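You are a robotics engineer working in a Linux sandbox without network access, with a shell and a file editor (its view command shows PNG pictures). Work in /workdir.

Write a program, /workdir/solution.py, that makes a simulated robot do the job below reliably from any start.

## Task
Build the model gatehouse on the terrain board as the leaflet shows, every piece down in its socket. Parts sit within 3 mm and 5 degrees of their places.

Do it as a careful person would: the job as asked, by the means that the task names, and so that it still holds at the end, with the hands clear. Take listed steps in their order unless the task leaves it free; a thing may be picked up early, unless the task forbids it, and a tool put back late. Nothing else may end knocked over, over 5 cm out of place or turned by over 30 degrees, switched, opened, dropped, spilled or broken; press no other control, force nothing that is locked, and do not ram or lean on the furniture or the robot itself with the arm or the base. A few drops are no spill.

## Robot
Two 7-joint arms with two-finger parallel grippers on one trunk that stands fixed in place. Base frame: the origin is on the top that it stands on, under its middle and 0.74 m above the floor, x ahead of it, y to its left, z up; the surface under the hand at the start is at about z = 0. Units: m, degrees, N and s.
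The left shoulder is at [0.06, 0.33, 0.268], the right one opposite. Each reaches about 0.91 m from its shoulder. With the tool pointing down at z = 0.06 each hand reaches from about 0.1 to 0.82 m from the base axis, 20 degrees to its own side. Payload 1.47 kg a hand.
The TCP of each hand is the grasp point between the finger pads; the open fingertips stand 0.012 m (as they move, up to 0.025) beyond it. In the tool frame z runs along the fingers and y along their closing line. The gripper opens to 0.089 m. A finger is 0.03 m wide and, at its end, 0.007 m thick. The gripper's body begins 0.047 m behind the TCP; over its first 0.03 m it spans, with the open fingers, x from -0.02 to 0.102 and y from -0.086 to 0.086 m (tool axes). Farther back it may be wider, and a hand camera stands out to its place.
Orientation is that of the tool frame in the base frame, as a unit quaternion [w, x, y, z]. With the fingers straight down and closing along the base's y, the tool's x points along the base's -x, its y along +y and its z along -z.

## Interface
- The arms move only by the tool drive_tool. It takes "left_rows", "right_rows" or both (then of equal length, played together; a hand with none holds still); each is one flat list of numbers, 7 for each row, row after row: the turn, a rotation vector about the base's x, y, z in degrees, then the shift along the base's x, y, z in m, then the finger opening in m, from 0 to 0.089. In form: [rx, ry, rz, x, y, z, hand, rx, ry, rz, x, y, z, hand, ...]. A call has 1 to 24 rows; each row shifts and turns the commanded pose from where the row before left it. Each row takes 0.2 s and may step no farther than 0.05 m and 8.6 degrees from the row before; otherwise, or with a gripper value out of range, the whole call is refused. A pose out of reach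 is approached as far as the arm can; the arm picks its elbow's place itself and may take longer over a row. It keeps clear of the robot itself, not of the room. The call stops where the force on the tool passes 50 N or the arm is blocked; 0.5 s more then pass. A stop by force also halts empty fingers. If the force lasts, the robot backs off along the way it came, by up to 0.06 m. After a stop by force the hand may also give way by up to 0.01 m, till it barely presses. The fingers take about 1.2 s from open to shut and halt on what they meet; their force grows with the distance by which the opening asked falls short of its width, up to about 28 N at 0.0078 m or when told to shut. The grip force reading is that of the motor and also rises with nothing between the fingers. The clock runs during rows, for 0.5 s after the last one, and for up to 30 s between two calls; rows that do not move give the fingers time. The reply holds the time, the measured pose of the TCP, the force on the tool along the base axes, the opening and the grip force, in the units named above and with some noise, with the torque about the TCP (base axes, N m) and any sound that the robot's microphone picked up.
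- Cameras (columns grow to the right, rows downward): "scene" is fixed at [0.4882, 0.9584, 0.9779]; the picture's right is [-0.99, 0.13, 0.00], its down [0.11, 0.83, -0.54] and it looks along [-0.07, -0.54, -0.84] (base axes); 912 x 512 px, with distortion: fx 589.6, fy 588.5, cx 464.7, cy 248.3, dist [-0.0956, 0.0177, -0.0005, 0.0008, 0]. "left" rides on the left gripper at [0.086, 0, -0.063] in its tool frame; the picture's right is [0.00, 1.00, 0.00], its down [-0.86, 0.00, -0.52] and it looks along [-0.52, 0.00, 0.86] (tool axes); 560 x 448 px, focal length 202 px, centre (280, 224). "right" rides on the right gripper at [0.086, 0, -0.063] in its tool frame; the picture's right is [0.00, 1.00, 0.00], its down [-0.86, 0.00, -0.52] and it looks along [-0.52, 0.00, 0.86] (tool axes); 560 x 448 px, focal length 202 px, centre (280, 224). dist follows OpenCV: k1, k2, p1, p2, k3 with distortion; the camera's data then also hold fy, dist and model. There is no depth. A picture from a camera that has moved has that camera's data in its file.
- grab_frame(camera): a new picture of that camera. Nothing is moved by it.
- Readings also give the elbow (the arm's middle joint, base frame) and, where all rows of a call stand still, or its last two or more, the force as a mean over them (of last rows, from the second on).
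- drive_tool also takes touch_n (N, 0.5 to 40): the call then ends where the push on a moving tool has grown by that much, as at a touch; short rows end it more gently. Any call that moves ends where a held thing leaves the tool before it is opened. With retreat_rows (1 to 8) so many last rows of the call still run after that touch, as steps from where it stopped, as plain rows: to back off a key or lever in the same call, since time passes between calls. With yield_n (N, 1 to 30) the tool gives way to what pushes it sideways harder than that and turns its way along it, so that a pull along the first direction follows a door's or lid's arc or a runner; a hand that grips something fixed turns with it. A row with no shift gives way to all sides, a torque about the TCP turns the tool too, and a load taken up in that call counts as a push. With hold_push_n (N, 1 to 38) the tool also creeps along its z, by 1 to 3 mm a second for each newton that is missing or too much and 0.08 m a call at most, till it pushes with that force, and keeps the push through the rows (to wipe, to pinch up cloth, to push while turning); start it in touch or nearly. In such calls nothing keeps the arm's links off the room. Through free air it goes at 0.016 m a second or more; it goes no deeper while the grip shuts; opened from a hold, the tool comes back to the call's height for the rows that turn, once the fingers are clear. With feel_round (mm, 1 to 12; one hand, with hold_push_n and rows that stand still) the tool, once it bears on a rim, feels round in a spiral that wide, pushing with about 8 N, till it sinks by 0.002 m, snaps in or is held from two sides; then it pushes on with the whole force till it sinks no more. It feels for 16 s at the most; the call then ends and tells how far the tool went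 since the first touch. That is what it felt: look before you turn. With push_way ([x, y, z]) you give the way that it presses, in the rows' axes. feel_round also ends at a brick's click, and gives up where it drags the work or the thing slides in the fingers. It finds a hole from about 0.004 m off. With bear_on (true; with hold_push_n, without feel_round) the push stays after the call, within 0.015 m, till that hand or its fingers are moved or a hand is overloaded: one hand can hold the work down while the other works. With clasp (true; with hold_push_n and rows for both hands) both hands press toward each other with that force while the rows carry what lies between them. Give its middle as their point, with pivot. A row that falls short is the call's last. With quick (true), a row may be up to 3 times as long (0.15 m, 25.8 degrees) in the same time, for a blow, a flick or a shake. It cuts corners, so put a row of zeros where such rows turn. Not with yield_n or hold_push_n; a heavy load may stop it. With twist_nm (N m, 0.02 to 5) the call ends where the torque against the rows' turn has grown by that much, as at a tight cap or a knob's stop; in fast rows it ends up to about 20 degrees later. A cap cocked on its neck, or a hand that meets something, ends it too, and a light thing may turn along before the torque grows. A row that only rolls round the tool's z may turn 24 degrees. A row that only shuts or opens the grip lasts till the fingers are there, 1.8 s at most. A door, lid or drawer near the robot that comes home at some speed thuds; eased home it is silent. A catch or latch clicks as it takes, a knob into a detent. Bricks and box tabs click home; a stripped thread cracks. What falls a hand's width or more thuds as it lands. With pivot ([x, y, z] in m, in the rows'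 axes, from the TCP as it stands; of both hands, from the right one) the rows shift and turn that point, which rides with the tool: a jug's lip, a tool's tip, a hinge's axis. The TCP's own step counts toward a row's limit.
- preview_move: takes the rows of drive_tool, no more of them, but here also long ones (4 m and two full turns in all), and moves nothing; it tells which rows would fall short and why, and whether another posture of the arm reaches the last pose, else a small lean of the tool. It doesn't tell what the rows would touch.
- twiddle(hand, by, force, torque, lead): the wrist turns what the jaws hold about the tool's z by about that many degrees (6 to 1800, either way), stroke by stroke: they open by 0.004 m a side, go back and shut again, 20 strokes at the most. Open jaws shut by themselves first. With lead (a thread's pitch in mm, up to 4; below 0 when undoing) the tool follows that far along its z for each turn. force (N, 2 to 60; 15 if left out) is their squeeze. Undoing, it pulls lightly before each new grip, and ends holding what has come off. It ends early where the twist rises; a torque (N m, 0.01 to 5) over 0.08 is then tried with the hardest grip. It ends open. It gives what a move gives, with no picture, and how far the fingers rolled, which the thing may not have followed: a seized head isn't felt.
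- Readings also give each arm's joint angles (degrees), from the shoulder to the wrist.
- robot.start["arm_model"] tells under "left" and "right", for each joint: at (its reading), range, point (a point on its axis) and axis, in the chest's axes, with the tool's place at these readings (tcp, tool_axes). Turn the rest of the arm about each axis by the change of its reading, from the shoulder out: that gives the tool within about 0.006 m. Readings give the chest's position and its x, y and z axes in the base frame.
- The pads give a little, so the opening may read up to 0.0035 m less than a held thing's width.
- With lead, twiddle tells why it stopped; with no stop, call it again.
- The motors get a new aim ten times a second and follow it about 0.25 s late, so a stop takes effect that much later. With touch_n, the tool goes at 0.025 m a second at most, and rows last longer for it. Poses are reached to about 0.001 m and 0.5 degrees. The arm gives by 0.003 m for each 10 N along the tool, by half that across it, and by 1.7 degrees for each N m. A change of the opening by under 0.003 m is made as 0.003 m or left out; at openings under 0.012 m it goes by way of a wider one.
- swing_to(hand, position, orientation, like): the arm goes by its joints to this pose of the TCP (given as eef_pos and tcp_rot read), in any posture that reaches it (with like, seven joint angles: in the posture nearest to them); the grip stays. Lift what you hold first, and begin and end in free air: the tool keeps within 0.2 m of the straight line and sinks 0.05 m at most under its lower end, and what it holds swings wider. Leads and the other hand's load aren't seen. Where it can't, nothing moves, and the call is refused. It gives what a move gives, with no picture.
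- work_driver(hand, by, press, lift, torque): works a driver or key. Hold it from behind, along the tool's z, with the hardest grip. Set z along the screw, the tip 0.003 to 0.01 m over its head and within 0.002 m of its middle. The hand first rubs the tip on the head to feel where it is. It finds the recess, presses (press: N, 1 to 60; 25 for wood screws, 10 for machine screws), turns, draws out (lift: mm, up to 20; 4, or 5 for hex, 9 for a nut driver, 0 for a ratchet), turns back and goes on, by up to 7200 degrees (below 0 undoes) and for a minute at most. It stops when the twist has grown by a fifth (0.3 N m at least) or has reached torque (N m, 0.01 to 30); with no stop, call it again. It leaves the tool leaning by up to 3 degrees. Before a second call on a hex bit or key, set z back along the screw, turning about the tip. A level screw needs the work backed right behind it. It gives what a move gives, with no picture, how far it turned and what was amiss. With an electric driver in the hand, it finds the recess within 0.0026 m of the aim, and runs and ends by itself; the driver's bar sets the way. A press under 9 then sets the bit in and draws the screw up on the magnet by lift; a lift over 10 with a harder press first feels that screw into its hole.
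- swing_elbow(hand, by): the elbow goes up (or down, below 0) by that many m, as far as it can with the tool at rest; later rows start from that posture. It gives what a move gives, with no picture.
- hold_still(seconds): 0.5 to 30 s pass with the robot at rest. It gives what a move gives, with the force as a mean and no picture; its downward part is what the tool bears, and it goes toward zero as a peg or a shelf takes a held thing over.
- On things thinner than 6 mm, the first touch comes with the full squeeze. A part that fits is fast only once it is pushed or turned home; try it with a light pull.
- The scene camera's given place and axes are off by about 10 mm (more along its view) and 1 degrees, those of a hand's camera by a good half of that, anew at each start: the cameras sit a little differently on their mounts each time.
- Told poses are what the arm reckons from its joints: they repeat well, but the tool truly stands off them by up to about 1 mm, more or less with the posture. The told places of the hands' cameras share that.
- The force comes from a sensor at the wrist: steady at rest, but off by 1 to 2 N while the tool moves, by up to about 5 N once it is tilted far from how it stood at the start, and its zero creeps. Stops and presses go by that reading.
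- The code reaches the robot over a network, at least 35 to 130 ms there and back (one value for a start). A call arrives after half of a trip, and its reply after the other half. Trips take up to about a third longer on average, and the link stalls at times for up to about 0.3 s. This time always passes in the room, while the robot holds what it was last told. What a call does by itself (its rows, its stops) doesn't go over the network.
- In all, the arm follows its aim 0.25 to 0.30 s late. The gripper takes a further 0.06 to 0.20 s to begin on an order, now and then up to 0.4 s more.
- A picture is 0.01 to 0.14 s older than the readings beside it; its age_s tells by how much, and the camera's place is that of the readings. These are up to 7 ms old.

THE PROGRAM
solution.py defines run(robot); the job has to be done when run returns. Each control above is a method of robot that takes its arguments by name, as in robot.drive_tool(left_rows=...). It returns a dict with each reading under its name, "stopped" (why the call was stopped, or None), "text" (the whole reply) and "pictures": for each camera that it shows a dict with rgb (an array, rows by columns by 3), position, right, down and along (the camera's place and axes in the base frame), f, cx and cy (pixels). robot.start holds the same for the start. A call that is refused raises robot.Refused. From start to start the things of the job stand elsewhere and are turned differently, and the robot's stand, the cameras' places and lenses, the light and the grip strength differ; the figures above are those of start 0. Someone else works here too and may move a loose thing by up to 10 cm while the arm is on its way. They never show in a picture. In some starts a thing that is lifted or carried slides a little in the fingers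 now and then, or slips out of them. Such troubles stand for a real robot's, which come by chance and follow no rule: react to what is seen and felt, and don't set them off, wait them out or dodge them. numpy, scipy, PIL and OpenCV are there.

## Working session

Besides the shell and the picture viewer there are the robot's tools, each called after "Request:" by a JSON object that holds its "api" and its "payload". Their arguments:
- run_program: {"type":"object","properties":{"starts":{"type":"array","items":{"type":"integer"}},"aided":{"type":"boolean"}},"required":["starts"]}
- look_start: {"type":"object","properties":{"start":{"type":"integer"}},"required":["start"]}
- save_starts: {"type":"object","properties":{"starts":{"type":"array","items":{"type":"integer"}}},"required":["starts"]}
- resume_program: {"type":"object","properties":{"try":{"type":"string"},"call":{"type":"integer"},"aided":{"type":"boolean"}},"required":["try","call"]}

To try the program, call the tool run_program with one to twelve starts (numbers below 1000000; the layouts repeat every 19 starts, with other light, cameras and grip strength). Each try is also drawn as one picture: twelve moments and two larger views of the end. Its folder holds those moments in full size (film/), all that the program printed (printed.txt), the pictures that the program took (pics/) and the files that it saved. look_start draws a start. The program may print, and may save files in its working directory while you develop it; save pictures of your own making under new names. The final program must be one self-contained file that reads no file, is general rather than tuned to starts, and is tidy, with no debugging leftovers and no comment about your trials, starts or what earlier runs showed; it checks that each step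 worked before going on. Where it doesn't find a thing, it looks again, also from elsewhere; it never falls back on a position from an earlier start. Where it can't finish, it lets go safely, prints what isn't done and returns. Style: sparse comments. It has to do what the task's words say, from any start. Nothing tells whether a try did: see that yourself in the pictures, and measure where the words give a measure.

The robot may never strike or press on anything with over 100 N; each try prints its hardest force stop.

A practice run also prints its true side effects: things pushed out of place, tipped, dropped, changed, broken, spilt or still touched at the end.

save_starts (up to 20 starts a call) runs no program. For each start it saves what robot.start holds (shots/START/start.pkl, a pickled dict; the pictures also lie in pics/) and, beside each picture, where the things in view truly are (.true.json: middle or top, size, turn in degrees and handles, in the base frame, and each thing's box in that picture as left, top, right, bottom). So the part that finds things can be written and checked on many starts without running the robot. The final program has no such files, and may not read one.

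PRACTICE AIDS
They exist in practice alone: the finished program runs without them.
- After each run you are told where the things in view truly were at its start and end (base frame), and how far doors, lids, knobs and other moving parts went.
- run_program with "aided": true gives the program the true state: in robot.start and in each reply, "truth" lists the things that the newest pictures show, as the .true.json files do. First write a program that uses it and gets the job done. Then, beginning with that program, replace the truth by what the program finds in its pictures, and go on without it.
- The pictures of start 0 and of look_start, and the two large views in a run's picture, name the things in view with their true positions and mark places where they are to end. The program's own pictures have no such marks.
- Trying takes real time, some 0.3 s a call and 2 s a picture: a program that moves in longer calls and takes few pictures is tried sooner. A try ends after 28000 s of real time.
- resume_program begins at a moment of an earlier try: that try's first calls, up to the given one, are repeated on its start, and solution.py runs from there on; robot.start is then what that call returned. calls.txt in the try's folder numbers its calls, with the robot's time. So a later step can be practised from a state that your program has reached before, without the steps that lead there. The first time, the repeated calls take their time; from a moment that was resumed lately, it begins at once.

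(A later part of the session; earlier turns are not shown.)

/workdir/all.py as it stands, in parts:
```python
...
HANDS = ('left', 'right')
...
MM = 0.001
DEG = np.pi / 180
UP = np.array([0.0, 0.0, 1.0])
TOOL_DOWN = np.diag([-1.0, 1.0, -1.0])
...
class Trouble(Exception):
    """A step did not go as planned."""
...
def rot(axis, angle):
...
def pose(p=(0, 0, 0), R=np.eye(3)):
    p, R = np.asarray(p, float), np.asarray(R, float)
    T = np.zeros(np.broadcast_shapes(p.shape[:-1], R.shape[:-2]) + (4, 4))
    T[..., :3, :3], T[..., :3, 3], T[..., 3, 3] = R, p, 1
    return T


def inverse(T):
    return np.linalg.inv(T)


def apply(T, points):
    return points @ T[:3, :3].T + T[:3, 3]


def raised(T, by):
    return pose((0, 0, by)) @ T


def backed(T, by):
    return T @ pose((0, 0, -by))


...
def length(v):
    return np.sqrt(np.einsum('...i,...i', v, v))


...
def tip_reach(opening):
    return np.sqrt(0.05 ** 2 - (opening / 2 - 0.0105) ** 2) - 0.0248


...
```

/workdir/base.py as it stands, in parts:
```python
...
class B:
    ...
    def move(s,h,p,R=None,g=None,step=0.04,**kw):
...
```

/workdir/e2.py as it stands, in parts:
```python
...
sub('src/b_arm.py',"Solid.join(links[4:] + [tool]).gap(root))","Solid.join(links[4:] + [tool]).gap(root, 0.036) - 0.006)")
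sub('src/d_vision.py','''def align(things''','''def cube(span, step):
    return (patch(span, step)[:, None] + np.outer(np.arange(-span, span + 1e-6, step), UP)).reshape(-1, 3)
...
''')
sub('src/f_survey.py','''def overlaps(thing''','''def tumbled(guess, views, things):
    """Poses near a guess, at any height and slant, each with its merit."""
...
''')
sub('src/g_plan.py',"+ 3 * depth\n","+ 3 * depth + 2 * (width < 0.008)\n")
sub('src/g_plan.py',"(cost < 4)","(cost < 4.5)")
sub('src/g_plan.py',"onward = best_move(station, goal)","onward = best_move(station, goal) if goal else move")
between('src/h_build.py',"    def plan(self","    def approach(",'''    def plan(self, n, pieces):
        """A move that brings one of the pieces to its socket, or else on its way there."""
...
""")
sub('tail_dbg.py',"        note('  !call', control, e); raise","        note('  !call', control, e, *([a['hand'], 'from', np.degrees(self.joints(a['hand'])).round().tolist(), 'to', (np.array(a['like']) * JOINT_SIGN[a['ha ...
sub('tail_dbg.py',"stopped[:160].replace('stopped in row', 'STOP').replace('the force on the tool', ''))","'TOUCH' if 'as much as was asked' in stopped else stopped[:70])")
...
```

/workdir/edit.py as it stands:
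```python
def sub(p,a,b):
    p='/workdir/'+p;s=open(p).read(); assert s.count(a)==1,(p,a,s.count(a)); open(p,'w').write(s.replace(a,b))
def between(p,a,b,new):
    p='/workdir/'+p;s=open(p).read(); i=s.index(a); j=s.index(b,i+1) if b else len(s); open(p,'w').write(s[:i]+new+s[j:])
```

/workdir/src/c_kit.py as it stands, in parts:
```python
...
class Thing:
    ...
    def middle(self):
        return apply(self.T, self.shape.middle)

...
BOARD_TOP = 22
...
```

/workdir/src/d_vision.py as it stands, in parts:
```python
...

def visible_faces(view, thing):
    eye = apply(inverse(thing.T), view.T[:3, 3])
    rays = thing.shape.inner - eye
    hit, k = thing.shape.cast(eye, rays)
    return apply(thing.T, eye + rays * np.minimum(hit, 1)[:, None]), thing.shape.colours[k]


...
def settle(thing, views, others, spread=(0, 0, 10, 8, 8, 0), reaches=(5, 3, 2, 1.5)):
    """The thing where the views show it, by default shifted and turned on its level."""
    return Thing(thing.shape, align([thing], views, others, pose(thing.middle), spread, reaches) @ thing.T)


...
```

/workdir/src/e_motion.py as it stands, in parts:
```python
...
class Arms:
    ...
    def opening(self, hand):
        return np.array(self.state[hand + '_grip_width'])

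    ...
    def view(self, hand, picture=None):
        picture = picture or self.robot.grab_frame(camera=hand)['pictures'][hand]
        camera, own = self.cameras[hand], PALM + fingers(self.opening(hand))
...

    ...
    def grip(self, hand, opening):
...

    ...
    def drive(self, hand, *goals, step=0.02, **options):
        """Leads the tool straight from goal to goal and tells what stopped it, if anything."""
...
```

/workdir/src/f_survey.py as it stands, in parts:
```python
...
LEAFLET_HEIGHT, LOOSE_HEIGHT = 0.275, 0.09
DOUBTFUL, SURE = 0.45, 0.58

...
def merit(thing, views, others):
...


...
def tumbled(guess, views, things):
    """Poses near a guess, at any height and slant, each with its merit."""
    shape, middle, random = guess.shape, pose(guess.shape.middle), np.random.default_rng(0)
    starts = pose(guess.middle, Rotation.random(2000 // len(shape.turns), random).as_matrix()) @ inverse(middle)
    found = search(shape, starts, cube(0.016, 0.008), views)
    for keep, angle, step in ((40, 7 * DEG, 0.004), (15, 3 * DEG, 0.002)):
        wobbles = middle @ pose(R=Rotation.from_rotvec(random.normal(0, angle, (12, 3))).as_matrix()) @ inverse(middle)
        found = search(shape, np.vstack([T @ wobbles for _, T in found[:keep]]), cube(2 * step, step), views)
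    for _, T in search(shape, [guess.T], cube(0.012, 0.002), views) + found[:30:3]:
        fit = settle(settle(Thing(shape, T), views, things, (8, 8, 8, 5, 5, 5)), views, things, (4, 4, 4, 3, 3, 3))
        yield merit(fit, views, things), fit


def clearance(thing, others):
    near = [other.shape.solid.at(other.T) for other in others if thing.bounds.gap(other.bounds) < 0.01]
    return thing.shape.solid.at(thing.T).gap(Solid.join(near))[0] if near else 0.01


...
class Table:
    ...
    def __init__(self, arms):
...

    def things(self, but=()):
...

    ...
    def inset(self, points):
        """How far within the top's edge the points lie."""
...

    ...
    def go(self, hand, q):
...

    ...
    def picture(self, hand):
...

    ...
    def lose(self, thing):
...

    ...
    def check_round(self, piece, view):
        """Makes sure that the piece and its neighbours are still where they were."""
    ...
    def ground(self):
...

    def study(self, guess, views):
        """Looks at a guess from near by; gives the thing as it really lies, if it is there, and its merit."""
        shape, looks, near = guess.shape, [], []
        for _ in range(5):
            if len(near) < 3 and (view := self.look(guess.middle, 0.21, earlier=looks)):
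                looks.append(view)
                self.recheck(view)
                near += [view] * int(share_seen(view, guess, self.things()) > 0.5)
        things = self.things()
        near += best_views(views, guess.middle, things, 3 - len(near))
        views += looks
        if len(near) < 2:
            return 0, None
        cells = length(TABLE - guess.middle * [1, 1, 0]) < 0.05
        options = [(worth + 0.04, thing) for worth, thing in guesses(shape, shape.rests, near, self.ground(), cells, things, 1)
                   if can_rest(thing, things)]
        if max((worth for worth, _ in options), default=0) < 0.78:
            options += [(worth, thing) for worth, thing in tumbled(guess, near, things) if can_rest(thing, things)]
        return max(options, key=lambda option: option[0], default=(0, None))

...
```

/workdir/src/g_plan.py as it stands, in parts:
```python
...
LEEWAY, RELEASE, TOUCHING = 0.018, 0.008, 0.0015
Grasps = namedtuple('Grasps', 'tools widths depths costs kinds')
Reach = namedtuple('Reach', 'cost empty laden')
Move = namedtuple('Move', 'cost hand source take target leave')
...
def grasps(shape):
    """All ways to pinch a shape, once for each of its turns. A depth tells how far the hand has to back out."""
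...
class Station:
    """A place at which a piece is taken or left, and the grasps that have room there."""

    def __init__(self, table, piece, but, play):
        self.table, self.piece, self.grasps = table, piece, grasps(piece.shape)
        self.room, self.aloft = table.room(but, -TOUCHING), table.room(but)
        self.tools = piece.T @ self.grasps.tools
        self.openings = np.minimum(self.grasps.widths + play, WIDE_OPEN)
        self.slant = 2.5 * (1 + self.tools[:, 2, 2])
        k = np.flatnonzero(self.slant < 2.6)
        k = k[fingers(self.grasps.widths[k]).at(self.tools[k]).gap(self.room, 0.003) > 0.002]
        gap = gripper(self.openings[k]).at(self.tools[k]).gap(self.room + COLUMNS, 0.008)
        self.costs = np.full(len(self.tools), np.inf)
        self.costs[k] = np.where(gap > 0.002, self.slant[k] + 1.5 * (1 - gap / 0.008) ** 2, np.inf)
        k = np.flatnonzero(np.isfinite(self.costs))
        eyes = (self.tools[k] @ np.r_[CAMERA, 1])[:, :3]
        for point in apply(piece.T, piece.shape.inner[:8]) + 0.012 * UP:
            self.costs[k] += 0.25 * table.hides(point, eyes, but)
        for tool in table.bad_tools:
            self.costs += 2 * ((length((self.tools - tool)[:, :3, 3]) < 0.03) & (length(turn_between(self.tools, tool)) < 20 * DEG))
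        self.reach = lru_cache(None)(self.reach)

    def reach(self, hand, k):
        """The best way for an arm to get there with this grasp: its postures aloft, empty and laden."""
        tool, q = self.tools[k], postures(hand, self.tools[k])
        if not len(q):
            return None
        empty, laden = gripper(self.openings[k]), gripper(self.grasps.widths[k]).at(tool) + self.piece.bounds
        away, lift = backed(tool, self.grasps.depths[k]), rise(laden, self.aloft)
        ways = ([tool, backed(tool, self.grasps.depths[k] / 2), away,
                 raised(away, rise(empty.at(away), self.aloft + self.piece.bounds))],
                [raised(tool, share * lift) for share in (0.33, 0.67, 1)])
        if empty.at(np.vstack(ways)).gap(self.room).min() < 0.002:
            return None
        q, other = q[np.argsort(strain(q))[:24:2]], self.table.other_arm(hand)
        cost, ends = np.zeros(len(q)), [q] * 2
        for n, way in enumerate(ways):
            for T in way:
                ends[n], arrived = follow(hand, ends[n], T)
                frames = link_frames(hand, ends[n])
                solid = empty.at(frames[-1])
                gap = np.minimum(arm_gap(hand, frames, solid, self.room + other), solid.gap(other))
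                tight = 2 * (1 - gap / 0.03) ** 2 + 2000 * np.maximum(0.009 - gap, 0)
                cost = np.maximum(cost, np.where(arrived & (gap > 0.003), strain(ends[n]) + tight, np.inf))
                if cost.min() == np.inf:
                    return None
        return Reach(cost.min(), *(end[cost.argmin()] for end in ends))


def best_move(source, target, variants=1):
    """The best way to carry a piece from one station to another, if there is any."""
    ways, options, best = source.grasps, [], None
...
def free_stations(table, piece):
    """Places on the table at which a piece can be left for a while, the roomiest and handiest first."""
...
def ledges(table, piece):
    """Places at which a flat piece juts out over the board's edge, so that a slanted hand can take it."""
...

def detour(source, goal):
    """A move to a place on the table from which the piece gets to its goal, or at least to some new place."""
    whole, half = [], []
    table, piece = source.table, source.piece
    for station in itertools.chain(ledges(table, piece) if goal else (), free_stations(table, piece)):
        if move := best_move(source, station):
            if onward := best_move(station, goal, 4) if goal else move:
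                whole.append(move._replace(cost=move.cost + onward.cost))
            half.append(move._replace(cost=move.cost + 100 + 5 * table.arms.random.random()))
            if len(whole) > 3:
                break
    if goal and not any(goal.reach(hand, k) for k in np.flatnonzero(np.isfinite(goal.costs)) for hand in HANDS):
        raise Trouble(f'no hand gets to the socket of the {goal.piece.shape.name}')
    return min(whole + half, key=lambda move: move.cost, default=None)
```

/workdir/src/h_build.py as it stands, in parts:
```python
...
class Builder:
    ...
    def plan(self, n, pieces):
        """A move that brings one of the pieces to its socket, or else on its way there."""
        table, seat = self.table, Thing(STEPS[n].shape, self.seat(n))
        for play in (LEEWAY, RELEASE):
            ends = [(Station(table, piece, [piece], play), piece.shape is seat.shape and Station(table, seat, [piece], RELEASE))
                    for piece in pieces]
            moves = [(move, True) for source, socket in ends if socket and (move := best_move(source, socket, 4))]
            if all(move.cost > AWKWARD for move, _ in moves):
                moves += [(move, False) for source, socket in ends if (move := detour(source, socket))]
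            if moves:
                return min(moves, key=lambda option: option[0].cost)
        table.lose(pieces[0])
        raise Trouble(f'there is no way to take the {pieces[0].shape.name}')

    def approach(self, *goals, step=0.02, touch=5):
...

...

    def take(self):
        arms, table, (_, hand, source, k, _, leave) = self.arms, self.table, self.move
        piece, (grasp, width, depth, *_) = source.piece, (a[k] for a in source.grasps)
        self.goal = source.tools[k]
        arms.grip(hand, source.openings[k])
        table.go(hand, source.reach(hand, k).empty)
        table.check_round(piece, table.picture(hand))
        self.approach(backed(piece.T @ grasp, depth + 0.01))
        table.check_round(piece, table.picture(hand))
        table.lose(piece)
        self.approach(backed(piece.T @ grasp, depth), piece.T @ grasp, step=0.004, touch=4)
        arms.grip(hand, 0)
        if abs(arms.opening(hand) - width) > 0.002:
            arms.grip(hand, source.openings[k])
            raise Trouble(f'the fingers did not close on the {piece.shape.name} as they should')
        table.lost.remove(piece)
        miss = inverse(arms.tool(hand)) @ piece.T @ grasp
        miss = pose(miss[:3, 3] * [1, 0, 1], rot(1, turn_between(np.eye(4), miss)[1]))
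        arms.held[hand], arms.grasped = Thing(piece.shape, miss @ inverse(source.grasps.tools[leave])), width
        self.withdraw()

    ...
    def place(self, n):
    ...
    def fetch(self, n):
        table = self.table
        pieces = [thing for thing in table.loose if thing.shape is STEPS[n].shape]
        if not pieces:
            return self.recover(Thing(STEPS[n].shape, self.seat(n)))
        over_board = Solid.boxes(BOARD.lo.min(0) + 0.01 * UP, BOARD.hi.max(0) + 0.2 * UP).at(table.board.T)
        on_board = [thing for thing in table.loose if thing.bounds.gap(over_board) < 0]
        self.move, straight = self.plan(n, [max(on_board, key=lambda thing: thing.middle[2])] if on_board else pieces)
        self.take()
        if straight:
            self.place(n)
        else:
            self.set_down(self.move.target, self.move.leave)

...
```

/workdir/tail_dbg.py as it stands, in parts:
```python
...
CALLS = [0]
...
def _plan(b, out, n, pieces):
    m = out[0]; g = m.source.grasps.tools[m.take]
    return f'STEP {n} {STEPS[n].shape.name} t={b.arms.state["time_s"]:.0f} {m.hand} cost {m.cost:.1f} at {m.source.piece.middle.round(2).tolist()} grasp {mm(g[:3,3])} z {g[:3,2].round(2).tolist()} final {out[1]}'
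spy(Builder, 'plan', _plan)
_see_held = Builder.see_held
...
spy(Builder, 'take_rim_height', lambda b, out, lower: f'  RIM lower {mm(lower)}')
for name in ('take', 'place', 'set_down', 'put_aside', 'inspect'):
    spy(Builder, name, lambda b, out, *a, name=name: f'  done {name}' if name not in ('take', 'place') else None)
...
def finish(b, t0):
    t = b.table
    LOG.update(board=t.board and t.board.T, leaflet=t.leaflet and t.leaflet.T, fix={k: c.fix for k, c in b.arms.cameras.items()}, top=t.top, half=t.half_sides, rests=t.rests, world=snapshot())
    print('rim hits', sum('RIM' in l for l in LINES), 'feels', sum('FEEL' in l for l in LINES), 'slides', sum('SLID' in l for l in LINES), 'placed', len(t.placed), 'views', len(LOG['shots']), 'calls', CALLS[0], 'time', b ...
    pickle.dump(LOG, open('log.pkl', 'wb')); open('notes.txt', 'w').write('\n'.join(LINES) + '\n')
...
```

```bash
cd /workdir && sed -n '/^STEP 4 portcullis t=457/,/^STEP 5/p' runs/025_start17/notes.txt | grep -v -e "model moved" -e picture -e seated -e study -e FOUND -e "sees" -e inspect | cut -c1-170 | tail -52; grep -n -i -e "50 N" -e "force" runs/025_start17/notes.txt runs/025_start17/calls.txt | head
```

```text
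STEP 4 portcullis t=457 left cost 12.5 at [0.33, 0.32, 0.0] grasp [0.0, 24.3, 9.5] z [-0.0, -1.0, 0.0] final False
  drive [0.0, -0.3, -90.0] miss [-0.0, 0.7, -0.5] [-0.1, 0.1, 0.2] F [0.5, -0.4, -0.7] w 57.9 
  drive [0.1, -0.9, -19.7] miss [0.1, 0.1, 0.1] [-0.1, 0.1, 0.3] F [0.4, -0.7, -0.7] w 57.9 
! take Trouble the fingers did not close on the portcullis as they should
  drive [-0.0, 0.0, 110.0] miss [-0.7, 0.6, 0.2] [-0.1, -0.2, -0.2] F [0.3, -0.1, -0.7] w 57.6 
STEP 4 portcullis t=513 left cost 13.8 at [0.32, 0.32, 0.0] grasp [0.0, 24.3, 5.5] z [-0.0, -1.0, -0.0] final False
  drive [-0.2, 0.6, -89.7] miss [-0.2, 0.1, -0.2] [-0.0, -0.2, 0.0] F [0.4, -0.2, -0.8] w 57.6 
  drive [0.2, 0.1, -20.0] miss [-0.2, -0.1, -0.3] [-0.0, -0.2, 0.1] F [0.4, -0.7, -1.1] w 57.6 
! take Trouble the fingers did not close on the portcullis as they should
  drive [-0.0, 0.0, 110.0] miss [-0.1, -0.6, 0.5] [-0.0, -0.2, -0.0] F [0.2, -0.5, -1.1] w 57.9 
STEP 4 portcullis t=598 left cost 14.0 at [0.32, 0.32, 0.0] grasp [-0.0, -24.3, 9.5] z [0.0, 1.0, 0.0] final False
  drive [0.0, -0.2, -89.8] miss [-0.5, 0.0, -0.3] [-0.2, 0.1, 0.1] F [0.5, 0.0, -0.7] w 57.9 
  drive [1.0, -0.1, -19.8] miss [0.1, -0.5, 0.2] [0.2, -0.0, 0.1] F [0.3, -0.1, -1.1] w 57.9 
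! take Trouble the fingers did not close on the portcullis as they should
  drive [-0.1, -0.0, 110.0] miss [-0.2, 0.3, 0.8] [-0.0, -0.2, -0.0] F [0.3, -0.4, -0.7] w 57.6 
STEP 4 portcullis t=658 left cost 15.7 at [0.33, 0.32, 0.0] grasp [0.0, 24.3, 5.5] z [-0.0, -1.0, -0.0] final False
  drive [0.8, 0.9, -89.6] miss [-0.2, 0.0, -0.6] [-0.2, 0.0, -0.0] F [0.4, -0.5, -1.0] w 57.6 
  drive [0.1, -0.0, -19.6] miss [-0.3, 0.3, -0.1] [-0.2, 0.0, 0.0] F [0.2, -0.7, -1.3] w 57.6 
! take Trouble the fingers did not close on the portcullis as they should
  drive [-0.0, 0.0, 110.0] miss [-0.6, -0.0, -0.8] [0.0, 0.0, 0.0] F [0.5, -0.3, -1.2] w 57.9 
STEP 4 portcullis t=720 left cost 16.3 at [0.33, 0.32, 0.0] grasp [0.0, 24.3, 9.5] z [-0.0, -1.0, 0.0] final False
  drive [0.4, -0.0, -90.3] miss [0.3, -0.1, 0.2] [0.0, 0.2, 0.1] F [0.4, -0.6, -0.9] w 57.9 
  drive [-0.2, 0.2, -20.4] miss [-0.1, 0.3, -0.3] [-0.0, 0.0, -0.0] F [0.3, -0.7, -1.3] w 57.6 
  drive [0.0, 0.0, 110.0] miss [-0.3, -0.1, 0.2] [0.0, 0.0, 0.0] F [0.4, -0.3, -1.1] w 40.0 
  held kept [-0.1, -0.4, -0.6] [0.0, 0.4, -0.1] ev [0.84, 0.79] true-fit [-0.2, -0.1, 0.3] zspan -76.0
  drive [0.3, -0.3, -65.6] miss [-0.1, 0.2, -0.0] [0.0, -0.2, -0.1] F [0.2, -0.8, -1.5] w 40.0 
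  held kept [-0.1, -0.0, -0.7] [0.0, 0.3, -0.1] ev [0.84, 0.8] true-fit [-0.0, 0.2, 0.0] zspan -75.0
  drive [-0.2, -0.3, -33.2] miss [0.2, 0.1, 12.1] [-0.1, 0.1, -0.0] F [-0.1, -1.2, -0.8] w 20.8 stopped in row 14 (left hand): the force on the tool passed its limit 
  drive [0.0, 0.1, 90.0] miss [-0.1, 0.2, -1.0] [-0.1, -0.1, 0.0] F [0.6, -0.8, -1.5] w 29.1 
  done set_down
STEP 4 portcullis t=765 left cost 6.8 at [0.25, -0.05, 0.02] grasp [0.0, 11.7, 93.6] z [-0.0, -0.87, -0.5] final True
  drive [0.3, -5.7, -81.6] miss [0.2, 0.7, -0.1] [0.0, 0.2, 0.2] F [-1.1, -1.4, 0.9] w 57.9 
  drive [0.2, 14.1, -23.6] miss [0.0, 0.3, -0.3] [-0.2, -0.2, 0.1] F [-1.5, -1.3, 0.7] w 57.9 
  drive [0.0, 0.0, 110.0] miss [-0.3, -0.1, 0.3] [0.0, 0.0, 0.0] F [-1.2, -1.4, 0.9] w 40.0 
  held kept [-0.5, -0.0, 0.2] [-0.0, 0.2, 0.0] ev [0.68, 0.93] true-fit [0.1, -0.4, -1.0] zspan 0.0
  drive [0.4, -0.1, -22.2] miss [0.0, -0.2, 0.0] [-0.1, -0.0, 0.3] F [-2.2, -1.0, 0.0] w 40.0 
  held kept [-0.4, 0.0, 0.2] [0.1, 0.0, -0.1] ev [0.66, 0.94] true-fit [1.2, -0.2, -0.9] zspan 0.0
  drive [0.4, 0.3, -70.0] miss [0.3, 0.1, 1.5] [0.1, 0.2, -0.1] F [-2.2, -1.0, 1.3] w 40.0 TOUCH
  held kept [-0.3, -0.0, 0.1] [-0.0, -0.1, 0.0] ev [0.55, 0.85] true-fit [-9.6, 0.1, 5.6] zspan -11.0
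  drive [14.8, -0.0, 28.4] miss [-0.7, 0.6, 0.2] [-0.0, -0.2, -0.0] F [-2.1, -1.0, 0.1] w 48.0 
STEP 5 grey storey t=810 left cost 1.8 at [0.41, 0.31, 0.03] grasp [0.0, 28.0, 48.2] z [0.0, 0.0, -1.0] final True
runs/025_start17/notes.txt:276:  drive [-0.2, -0.3, -33.2] miss [0.2, 0.1, 12.1] [-0.1, 0.1, -0.0] F [-0.1, -1.2, -0.8] w 20.8 stopped in row 14 (left hand): the force on the tool passed its limit 
```

```bash
cd /workdir && export OMP_NUM_THREADS=1 && cp -r src src_bak_1135 && grep -n "visible_faces" src/*.py && python3 - <<'E'
from edit import *
import re
# eye instead of view
sub('src/d_vision.py','''def visible_faces(view, thing):
    eye = apply(inverse(thing.T), view.T[:3, 3])
''','''def visible_faces(eye, thing):
    eye = apply(inverse(thing.T), eye)
''')
s=open('src/d_vision.py').read().replace('visible_faces(view, thing)','visible_faces(view.T[:3, 3], thing)');open('src/d_vision.py','w').write(s)
# snapping
sub('src/f_survey.py','def clearance(thing, others):','''def laid_down(thing):
    """The thing flat on the table or on the board, if it nearly lies so."""
    shape, pivot = thing.shape, pose(thing.middle)
    up = max((thing.T[:3, :3] @ (rest @ turn)[2, :3] for rest in shape.rests for turn in shape.turns), key=lambda up: up[2])
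    T = pivot @ pose(R=Rotation.align_vectors([UP], [up])[0].as_matrix()) @ inverse(pivot) @ thing.T
    sink = min(apply(T, shape.corners)[:, 2].min() - [0, BOARD_TOP * MM], key=abs)
    if up[2] > np.cos(6 * DEG) and abs(sink) < 3.5 * MM:
        return Thing(shape, raised(T, -sink))


def clearance(thing, others):''')
sub('src/f_survey.py','''        yield merit(fit, views, things), fit


def laid_down''','''        yield merit(fit, views, things), fit
        if flat := laid_down(fit):
            flat = settle(flat, views, things)
            yield merit(flat, views, things) + LIKELIER, flat


def laid_down''')
sub('src/f_survey.py',"[(worth + 0.04, thing) for worth","[(worth + LIKELIER, thing) for worth")
sub('src/f_survey.py',"DOUBTFUL, SURE = 0.45, 0.58","DOUBTFUL, SURE, LIKELIER = 0.45, 0.58, 0.05")
# stations with other ways
sub('src/g_plan.py','''    def __init__(self, table, piece, but, play):
        self.table, self.piece, self.grasps = table, piece, grasps(piece.shape)''','''    def __init__(self, table, piece, but, play, ways=None):
        self.table, self.piece, self.grasps = table, piece, ways or grasps(piece.shape)''')
sub('src/g_plan.py','''        return Reach(cost.min(), *(end[cost.argmin()] for end in ends))
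''','''        return Reach(cost.min(), *(end[cost.argmin()] for end in ends))

    def in_reach(self):
        return any(self.reach(hand, k) for k in np.argsort(self.costs)[:np.isfinite(self.costs).sum()] for hand in HANDS)
''')
between('src/g_plan.py','def detour(source, goal):',None,'''def detour(source, goal):
    """A move to a place on the table from which the piece gets to its goal, or at least to some new place."""
    table, piece, whole, half = source.table, source.piece, [], []
    if goal and not goal.in_reach():
        raise Trouble(f'no hand gets to the socket of the {goal.piece.shape.name}')
    if not source.in_reach():
        return None
    for station in itertools.chain(ledges(table, piece) if goal else (), free_stations(table, piece)):
        if move := best_move(source, station):
            if onward := best_move(station, goal, 4) if goal else move:
                whole.append(move._replace(cost=move.cost + onward.cost))
            half.append(move._replace(cost=move.cost + 100 + 5 * table.arms.random.random()))
            if len(whole) > 3:
                break
    return min(whole + half, key=lambda move: move.cost, default=None)


def presses(piece):
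    """Ways to set the shut fingers on a piece's top, in the form of grasps."""
    spots = visible_faces(piece.middle + UP, piece)[0][:16]
    yaws, tilts = (a.ravel() for a in np.meshgrid(np.arange(0, 360, 30) * DEG, np.arange(-30, 31, 15) * DEG))
    tips = pose(R=rot(2, yaws) @ rot(1, tilts) @ TOOL_DOWN) @ pose(np.outer(np.sign(tilts), [0.015, 0, 0]) - tip_reach(0) * UP)
    costs = np.repeat(40 * length(spots - piece.middle - 0.03 * UP), len(tips))
    return Grasps(inverse(piece.T) @ np.vstack(pose(spots)[:, None] @ tips), 0 * costs, 0 * costs + 0.025, costs, None)


def drag(table, piece):
    """A move that slides a piece, which cannot be taken where it lies, some way into the open."""
    ways, shape, others = presses(piece), piece.shape, table.things([piece])
    source, targets = Station(table, piece, [piece], 0, ways), []
    for way in rot(2, np.arange(0, 360, 22.5) * DEG)[:, :, 0]:
        path = [Thing(shape, pose(step * way + 2 * MM * UP) @ piece.T) for step in np.arange(0, 0.051, 0.01)]
        gaps = [clearance(thing, others) for thing in path]
        if min(gaps) > min(gaps[0], MM) - MM and table.inset(path[-1].middle) > min(table.inset(piece.middle), 0.06):
            end = Thing(shape, raised(path[-1].T, -2 * MM))
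            handy = np.exp(-Station(table, end, [piece], RELEASE).costs).sum() + 1
            targets.append((np.log(handy) + table.arms.random.random(), end))
    for _, end in sorted(targets, key=lambda target: -target[0]):
        target = Station(table, end, [piece], 0, ways)
        costs = ways.costs + source.costs + target.costs
        for k, hand in itertools.product(np.argsort(costs)[:min(np.isfinite(costs).sum(), 60)], HANDS):
            if source.reach(hand, k) and target.reach(hand, k):
                return Move(costs[k], hand, source, k, target, k)
''')
sub('src/h_build.py','''        table.lose(pieces[0])
        raise Trouble(f'there is no way to take the {pieces[0].shape.name}')
''','''        return None, False
''')
sub('src/h_build.py','''"""A move that brings one of the pieces to its socket, or else on its way there."""''','''"""A move for one of the pieces, if there is any, and whether it leads straight to the socket."""''')
between('src/h_build.py','    def take(self):',"        arms.grip(hand, 0)\n",'''    def come_to_piece(self):
        """Brings the fingers up to the piece, with a look on the way. From then on its place is in doubt."""
        arms, table, (_, hand, source, k, _, _) = self.arms, self.table, self.move
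        piece, grasp, depth = source.piece, source.grasps.tools[k], source.grasps.depths[k]
        self.goal = source.tools[k]
        arms.grip(hand, source.openings[k])
        table.go(hand, source.reach(hand, k).empty)
        table.check_round(piece, table.picture(hand))
        self.approach(backed(piece.T @ grasp, depth + 0.01))
        table.check_round(piece, table.picture(hand))
        table.lose(piece)
        return backed(piece.T @ grasp, depth), piece.T @ grasp

    def slide(self, piece):
        arms, table = self.arms, self.table
        self.move = drag(table, piece)
        if not self.move:
            table.lose(piece)
            raise Trouble(f'there is no way to take the {piece.shape.name}')
        hand, shift = self.move.hand, pose(self.move.target.piece.middle - piece.middle)
        before, tool = self.come_to_piece()
        arms.drive(hand, before, tool, raised(tool, -0.006), step=0.003, touch_n=2)
        arms.drive(hand, shift @ arms.tool(hand), step=0.005, hold_push_n=4)
        piece.T, self.checked = shift @ piece.T, False

    def take(self):
        arms, table, (_, hand, source, k, _, leave) = self.arms, self.table, self.move
        piece, grasp, width = source.piece, source.grasps.tools[k], source.grasps.widths[k]
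        self.approach(*self.come_to_piece(), step=0.004, touch=4)
        tips = apply(piece.T @ grasp, np.array([(x, 0, tip_reach(width)) for x in (-0.015, 0.015)]))
        if 0 < tips[:, 2].min() - apply(piece.T, piece.shape.corners)[:, 2].min() < 3.5 * MM and arms.tool(hand)[2, 2] < -0.9:
            # A flat piece is only caught if the fingertips close right along the ground.
            arms.drive(hand, raised(arms.tool(hand), -0.01), step=0.001, touch_n=2)
            arms.drive(hand, backed(arms.tool(hand), tip_reach(width) - tip_reach(arms.opening(hand))))
''')
between('src/h_build.py','        self.move, straight = self.plan(','        self.take()','''        pieces = [max(on_board, key=lambda thing: thing.middle[2])] if on_board else pieces
        self.move, straight = self.plan(n, pieces)
        if not self.move:
            return self.slide(pieces[0])
''')
sub('tail_dbg.py',"    m = out[0]; g =","    m = out[0]\n    if not m: return f'STEP {n} no move'\n    g =")
sub('tail_dbg.py',"for name in ('take', 'place', 'set_down', 'put_aside', 'inspect'):","for name in ('take', 'place', 'set_down', 'put_aside', 'inspect', 'slide'):")
sub('tail_dbg.py',"""print('rim hits',""","""print('calls', CALLS[0]) if 0 else print('rim hits',""") if 0 else None
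E
for r in 16 17 18 6; do grep -n -B6 -m2 -e "^STEP 4" -e "! plan" runs/025_start$r/notes.txt | grep -e picture -e "STEP" -e plan | tail -2; done; grep -n -B8 -m1 "! plan" runs/025_start16/notes.txt | grep picture | tail -1
```

```text
src/d_vision.py:147:def visible_faces(view, thing):
src/d_vision.py:155:    return view.shows(visible_faces(view, thing)[0], others).mean()
src/d_vision.py:177:            points, colours = visible_faces(view, thing)
src/d_vision.py:240:        points, colours = visible_faces(view, thing)
160:STEP 4 portcullis t=426 left cost 4.0 at [0.37, 0.4, 0.04] grasp [0.0, -12.0, 89.8] z [0.0, 0.0, -1.0] final True
186:STEP 4 portcullis t=492 right cost 11.8 at [0.37, 0.25, 0.02] grasp [0.0, 24.3, 41.5] z [-0.0, -1.0, 0.0] final False
138:STEP 4 portcullis t=402 left cost 4.3 at [0.28, 0.37, 0.04] grasp [0.0, -12.0, 89.8] z [0.0, 0.0, -1.0] final True
164:STEP 4 portcullis t=457 left cost 12.5 at [0.33, 0.32, 0.0] grasp [0.0, 24.3, 9.5] z [-0.0, -1.0, 0.0] final False
161-  picture 66 left
165:! plan Trouble there is no way to take the portcullis
157-  picture 65 left
161:STEP 4 portcullis t=482 left cost 13.9 at [0.23, 0.22, 0.0] grasp [0.0, 24.3, 41.5] z [-0.0, -1.0, 0.0] final False
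203-  picture 79 right
```

```bash
cd /workdir && ls && wc -l src/* && cat build.py && diff -r src src_bak_1135 | head -400
```

```text
__pycache__
all.py
ba.py
base.py
base18.txt
build.py
cal8.pkl
caps.txt
cu.py
cu2.py
cu3.py
dev.py
dims.py
dims2.py
e1.py
e2.py
edit.py
ex.py
exp_b5.py
exp_cfg.py
exp_go.py
exp_head.py
exp_ins.py
fix8.pkl
hull.py
kin.py
l5.pkl
leaf.py
leaf2.py
lib.py
mem.py
n.sh
o1.txt
o2.txt
old
ortho0.py
ov.py
pics
refit.py
runs
shots
solution.py
src
src_bak_0011
src_bak_1135
src_bak_2234
start0
t1.py
t10.py
t11.py
t12.py
t13.py
t14.py
t15.py
t16.py
t17.py
t18.py
t19.py
t2.py
t20.py
t21.py
t22.py
t23.py
t24.py
t25.py
t26.py
t27.py
t28.py
t29.py
t3.py
t30.py
t31.py
t32.py
t33.py
t34.py
t35.py
t36.py
t37.py
t38.py
t39.py
t4.py
t40.py
t5.py
t6.py
t7.py
t8.py
t9.py
tail_arm.py
tail_dbg.py
tail_drop.py
tail_grip.py
tail_log.py
tail_self.py
tail_survey.py
tr.py
v
vis0.py
votes.pkl
   169 src/a_head.py
   126 src/b_arm.py
   159 src/c_kit.py
   263 src/d_vision.py
   178 src/e_motion.py
   527 src/f_survey.py
   196 src/g_plan.py
   332 src/h_build.py
  1950 total
import sys,lib
s=lib.source()
for f in sys.argv[1:]: s+=open(f).read()
open('/workdir/solution.py','w').write(s.rstrip()+'\n')
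compile(s,'x','exec');print(len(s.splitlines()),'lines')
diff -r src/d_vision.py src_bak_1135/d_vision.py
147,148c147,148
< def visible_faces(eye, thing):
<     eye = apply(inverse(thing.T), eye)
---
> def visible_faces(view, thing):
>     eye = apply(inverse(thing.T), view.T[:3, 3])
155c155
<     return view.shows(visible_faces(view.T[:3, 3], thing)[0], others).mean()
---
>     return view.shows(visible_faces(view, thing)[0], others).mean()
177c177
<             points, colours = visible_faces(view.T[:3, 3], thing)
---
>             points, colours = visible_faces(view, thing)
240c240
<         points, colours = visible_faces(view.T[:3, 3], thing)
---
>         points, colours = visible_faces(view, thing)
diff -r src/f_survey.py src_bak_1135/f_survey.py
7c7
< DOUBTFUL, SURE, LIKELIER = 0.45, 0.58, 0.05
---
> DOUBTFUL, SURE = 0.45, 0.58
131,143d130
<         if flat := laid_down(fit):
<             flat = settle(flat, views, things)
<             yield merit(flat, views, things) + LIKELIER, flat
< 
< 
< def laid_down(thing):
<     """The thing flat on the table or on the board, if it nearly lies so."""
<     shape, pivot = thing.shape, pose(thing.middle)
<     up = max((thing.T[:3, :3] @ (rest @ turn)[2, :3] for rest in shape.rests for turn in shape.turns), key=lambda up: up[2])
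<     T = pivot @ pose(R=Rotation.align_vectors([UP], [up])[0].as_matrix()) @ inverse(pivot) @ thing.T
<     sink = min(apply(T, shape.corners)[:, 2].min() - [0, BOARD_TOP * MM], key=abs)
<     if up[2] > np.cos(6 * DEG) and abs(sink) < 3.5 * MM:
<         return Thing(shape, raised(T, -sink))
488c475
<         options = [(worth + LIKELIER, thing) for worth, thing in guesses(shape, shape.rests, near, self.ground(), cells, things, 1)
---
>         options = [(worth + 0.04, thing) for worth, thing in guesses(shape, shape.rests, near, self.ground(), cells, things, 1)
diff -r src/g_plan.py src_bak_1135/g_plan.py
60,61c60,61
<     def __init__(self, table, piece, but, play, ways=None):
<         self.table, self.piece, self.grasps = table, piece, ways or grasps(piece.shape)
---
>     def __init__(self, table, piece, but, play):
>         self.table, self.piece, self.grasps = table, piece, grasps(piece.shape)
105,107d104
<     def in_reach(self):
<         return any(self.reach(hand, k) for k in np.argsort(self.costs)[:np.isfinite(self.costs).sum()] for hand in HANDS)
< 
156,160c153,154
<     table, piece, whole, half = source.table, source.piece, [], []
<     if goal and not goal.in_reach():
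<         raise Trouble(f'no hand gets to the socket of the {goal.piece.shape.name}')
<     if not source.in_reach():
<         return None
---
>     whole, half = [], []
>     table, piece = source.table, source.piece
167a162,163
>     if goal and not any(goal.reach(hand, k) for k in np.flatnonzero(np.isfinite(goal.costs)) for hand in HANDS):
>         raise Trouble(f'no hand gets to the socket of the {goal.piece.shape.name}')
169,196d164
< 
< 
< def presses(piece):
<     """Ways to set the shut fingers on a piece's top, in the form of grasps."""
<     spots = visible_faces(piece.middle + UP, piece)[0][:16]
<     yaws, tilts = (a.ravel() for a in np.meshgrid(np.arange(0, 360, 30) * DEG, np.arange(-30, 31, 15) * DEG))
<     tips = pose(R=rot(2, yaws) @ rot(1, tilts) @ TOOL_DOWN) @ pose(np.outer(np.sign(tilts), [0.015, 0, 0]) - tip_reach(0) * UP)
<     costs = np.repeat(40 * length(spots - piece.middle - 0.03 * UP), len(tips))
<     return Grasps(inverse(piece.T) @ np.vstack(pose(spots)[:, None] @ tips), 0 * costs, 0 * costs + 0.025, costs, None)
< 
< 
< def drag(table, piece):
<     """A move that slides a piece, which cannot be taken where it lies, some way into the open."""
<     ways, shape, others = presses(piece), piece.shape, table.things([piece])
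<     source, targets = Station(table, piece, [piece], 0, ways), []
<     for way in rot(2, np.arange(0, 360, 22.5) * DEG)[:, :, 0]:
<         path = [Thing(shape, pose(step * way + 2 * MM * UP) @ piece.T) for step in np.arange(0, 0.051, 0.01)]
<         gaps = [clearance(thing, others) for thing in path]
<         if min(gaps) > min(gaps[0], MM) - MM and table.inset(path[-1].middle) > min(table.inset(piece.middle), 0.06):
<             end = Thing(shape, raised(path[-1].T, -2 * MM))
<             handy = np.exp(-Station(table, end, [piece], RELEASE).costs).sum() + 1
<             targets.append((np.log(handy) + table.arms.random.random(), end))
<     for _, end in sorted(targets, key=lambda target: -target[0]):
<         target = Station(table, end, [piece], 0, ways)
<         costs = ways.costs + source.costs + target.costs
<         for k, hand in itertools.product(np.argsort(costs)[:min(np.isfinite(costs).sum(), 60)], HANDS):
<             if source.reach(hand, k) and target.reach(hand, k):
<                 return Move(costs[k], hand, source, k, target, k)
diff -r src/h_build.py src_bak_1135/h_build.py
34c34
<         """A move for one of the pieces, if there is any, and whether it leads straight to the socket."""
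---
>         """A move that brings one of the pieces to its socket, or else on its way there."""
44c44,45
<         return None, False
---
>         table.lose(pieces[0])
>         raise Trouble(f'there is no way to take the {pieces[0].shape.name}')
56,59c57,59
<     def come_to_piece(self):
<         """Brings the fingers up to the piece, with a look on the way. From then on its place is in doubt."""
<         arms, table, (_, hand, source, k, _, _) = self.arms, self.table, self.move
<         piece, grasp, depth = source.piece, source.grasps.tools[k], source.grasps.depths[k]
---
>     def take(self):
>         arms, table, (_, hand, source, k, _, leave) = self.arms, self.table, self.move
>         piece, (grasp, width, depth, *_) = source.piece, (a[k] for a in source.grasps)
67,89c67
<         return backed(piece.T @ grasp, depth), piece.T @ grasp
< 
<     def slide(self, piece):
<         arms, table = self.arms, self.table
<         self.move = drag(table, piece)
<         if not self.move:
<             table.lose(piece)
<             raise Trouble(f'there is no way to take the {piece.shape.name}')
<         hand, shift = self.move.hand, pose(self.move.target.piece.middle - piece.middle)
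<         before, tool = self.come_to_piece()
<         arms.drive(hand, before, tool, raised(tool, -0.006), step=0.003, touch_n=2)
<         arms.drive(hand, shift @ arms.tool(hand), step=0.005, hold_push_n=4)
<         piece.T, self.checked = shift @ piece.T, False
< 
<     def take(self):
<         arms, table, (_, hand, source, k, _, leave) = self.arms, self.table, self.move
<         piece, grasp, width = source.piece, source.grasps.tools[k], source.grasps.widths[k]
<         self.approach(*self.come_to_piece(), step=0.004, touch=4)
<         tips = apply(piece.T @ grasp, np.array([(x, 0, tip_reach(width)) for x in (-0.015, 0.015)]))
<         if 0 < tips[:, 2].min() - apply(piece.T, piece.shape.corners)[:, 2].min() < 3.5 * MM and arms.tool(hand)[2, 2] < -0.9:
<             # A flat piece is only caught if the fingertips close right along the ground.
<             arms.drive(hand, raised(arms.tool(hand), -0.01), step=0.001, touch_n=2)
<             arms.drive(hand, backed(arms.tool(hand), tip_reach(width) - tip_reach(arms.opening(hand))))
---
>         self.approach(backed(piece.T @ grasp, depth), piece.T @ grasp, step=0.004, touch=4)
265,268c243
<         pieces = [max(on_board, key=lambda thing: thing.middle[2])] if on_board else pieces
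<         self.move, straight = self.plan(n, pieces)
<         if not self.move:
<             return self.slide(pieces[0])
---
>         self.move, straight = self.plan(n, [max(on_board, key=lambda thing: thing.middle[2])] if on_board else pieces)
```

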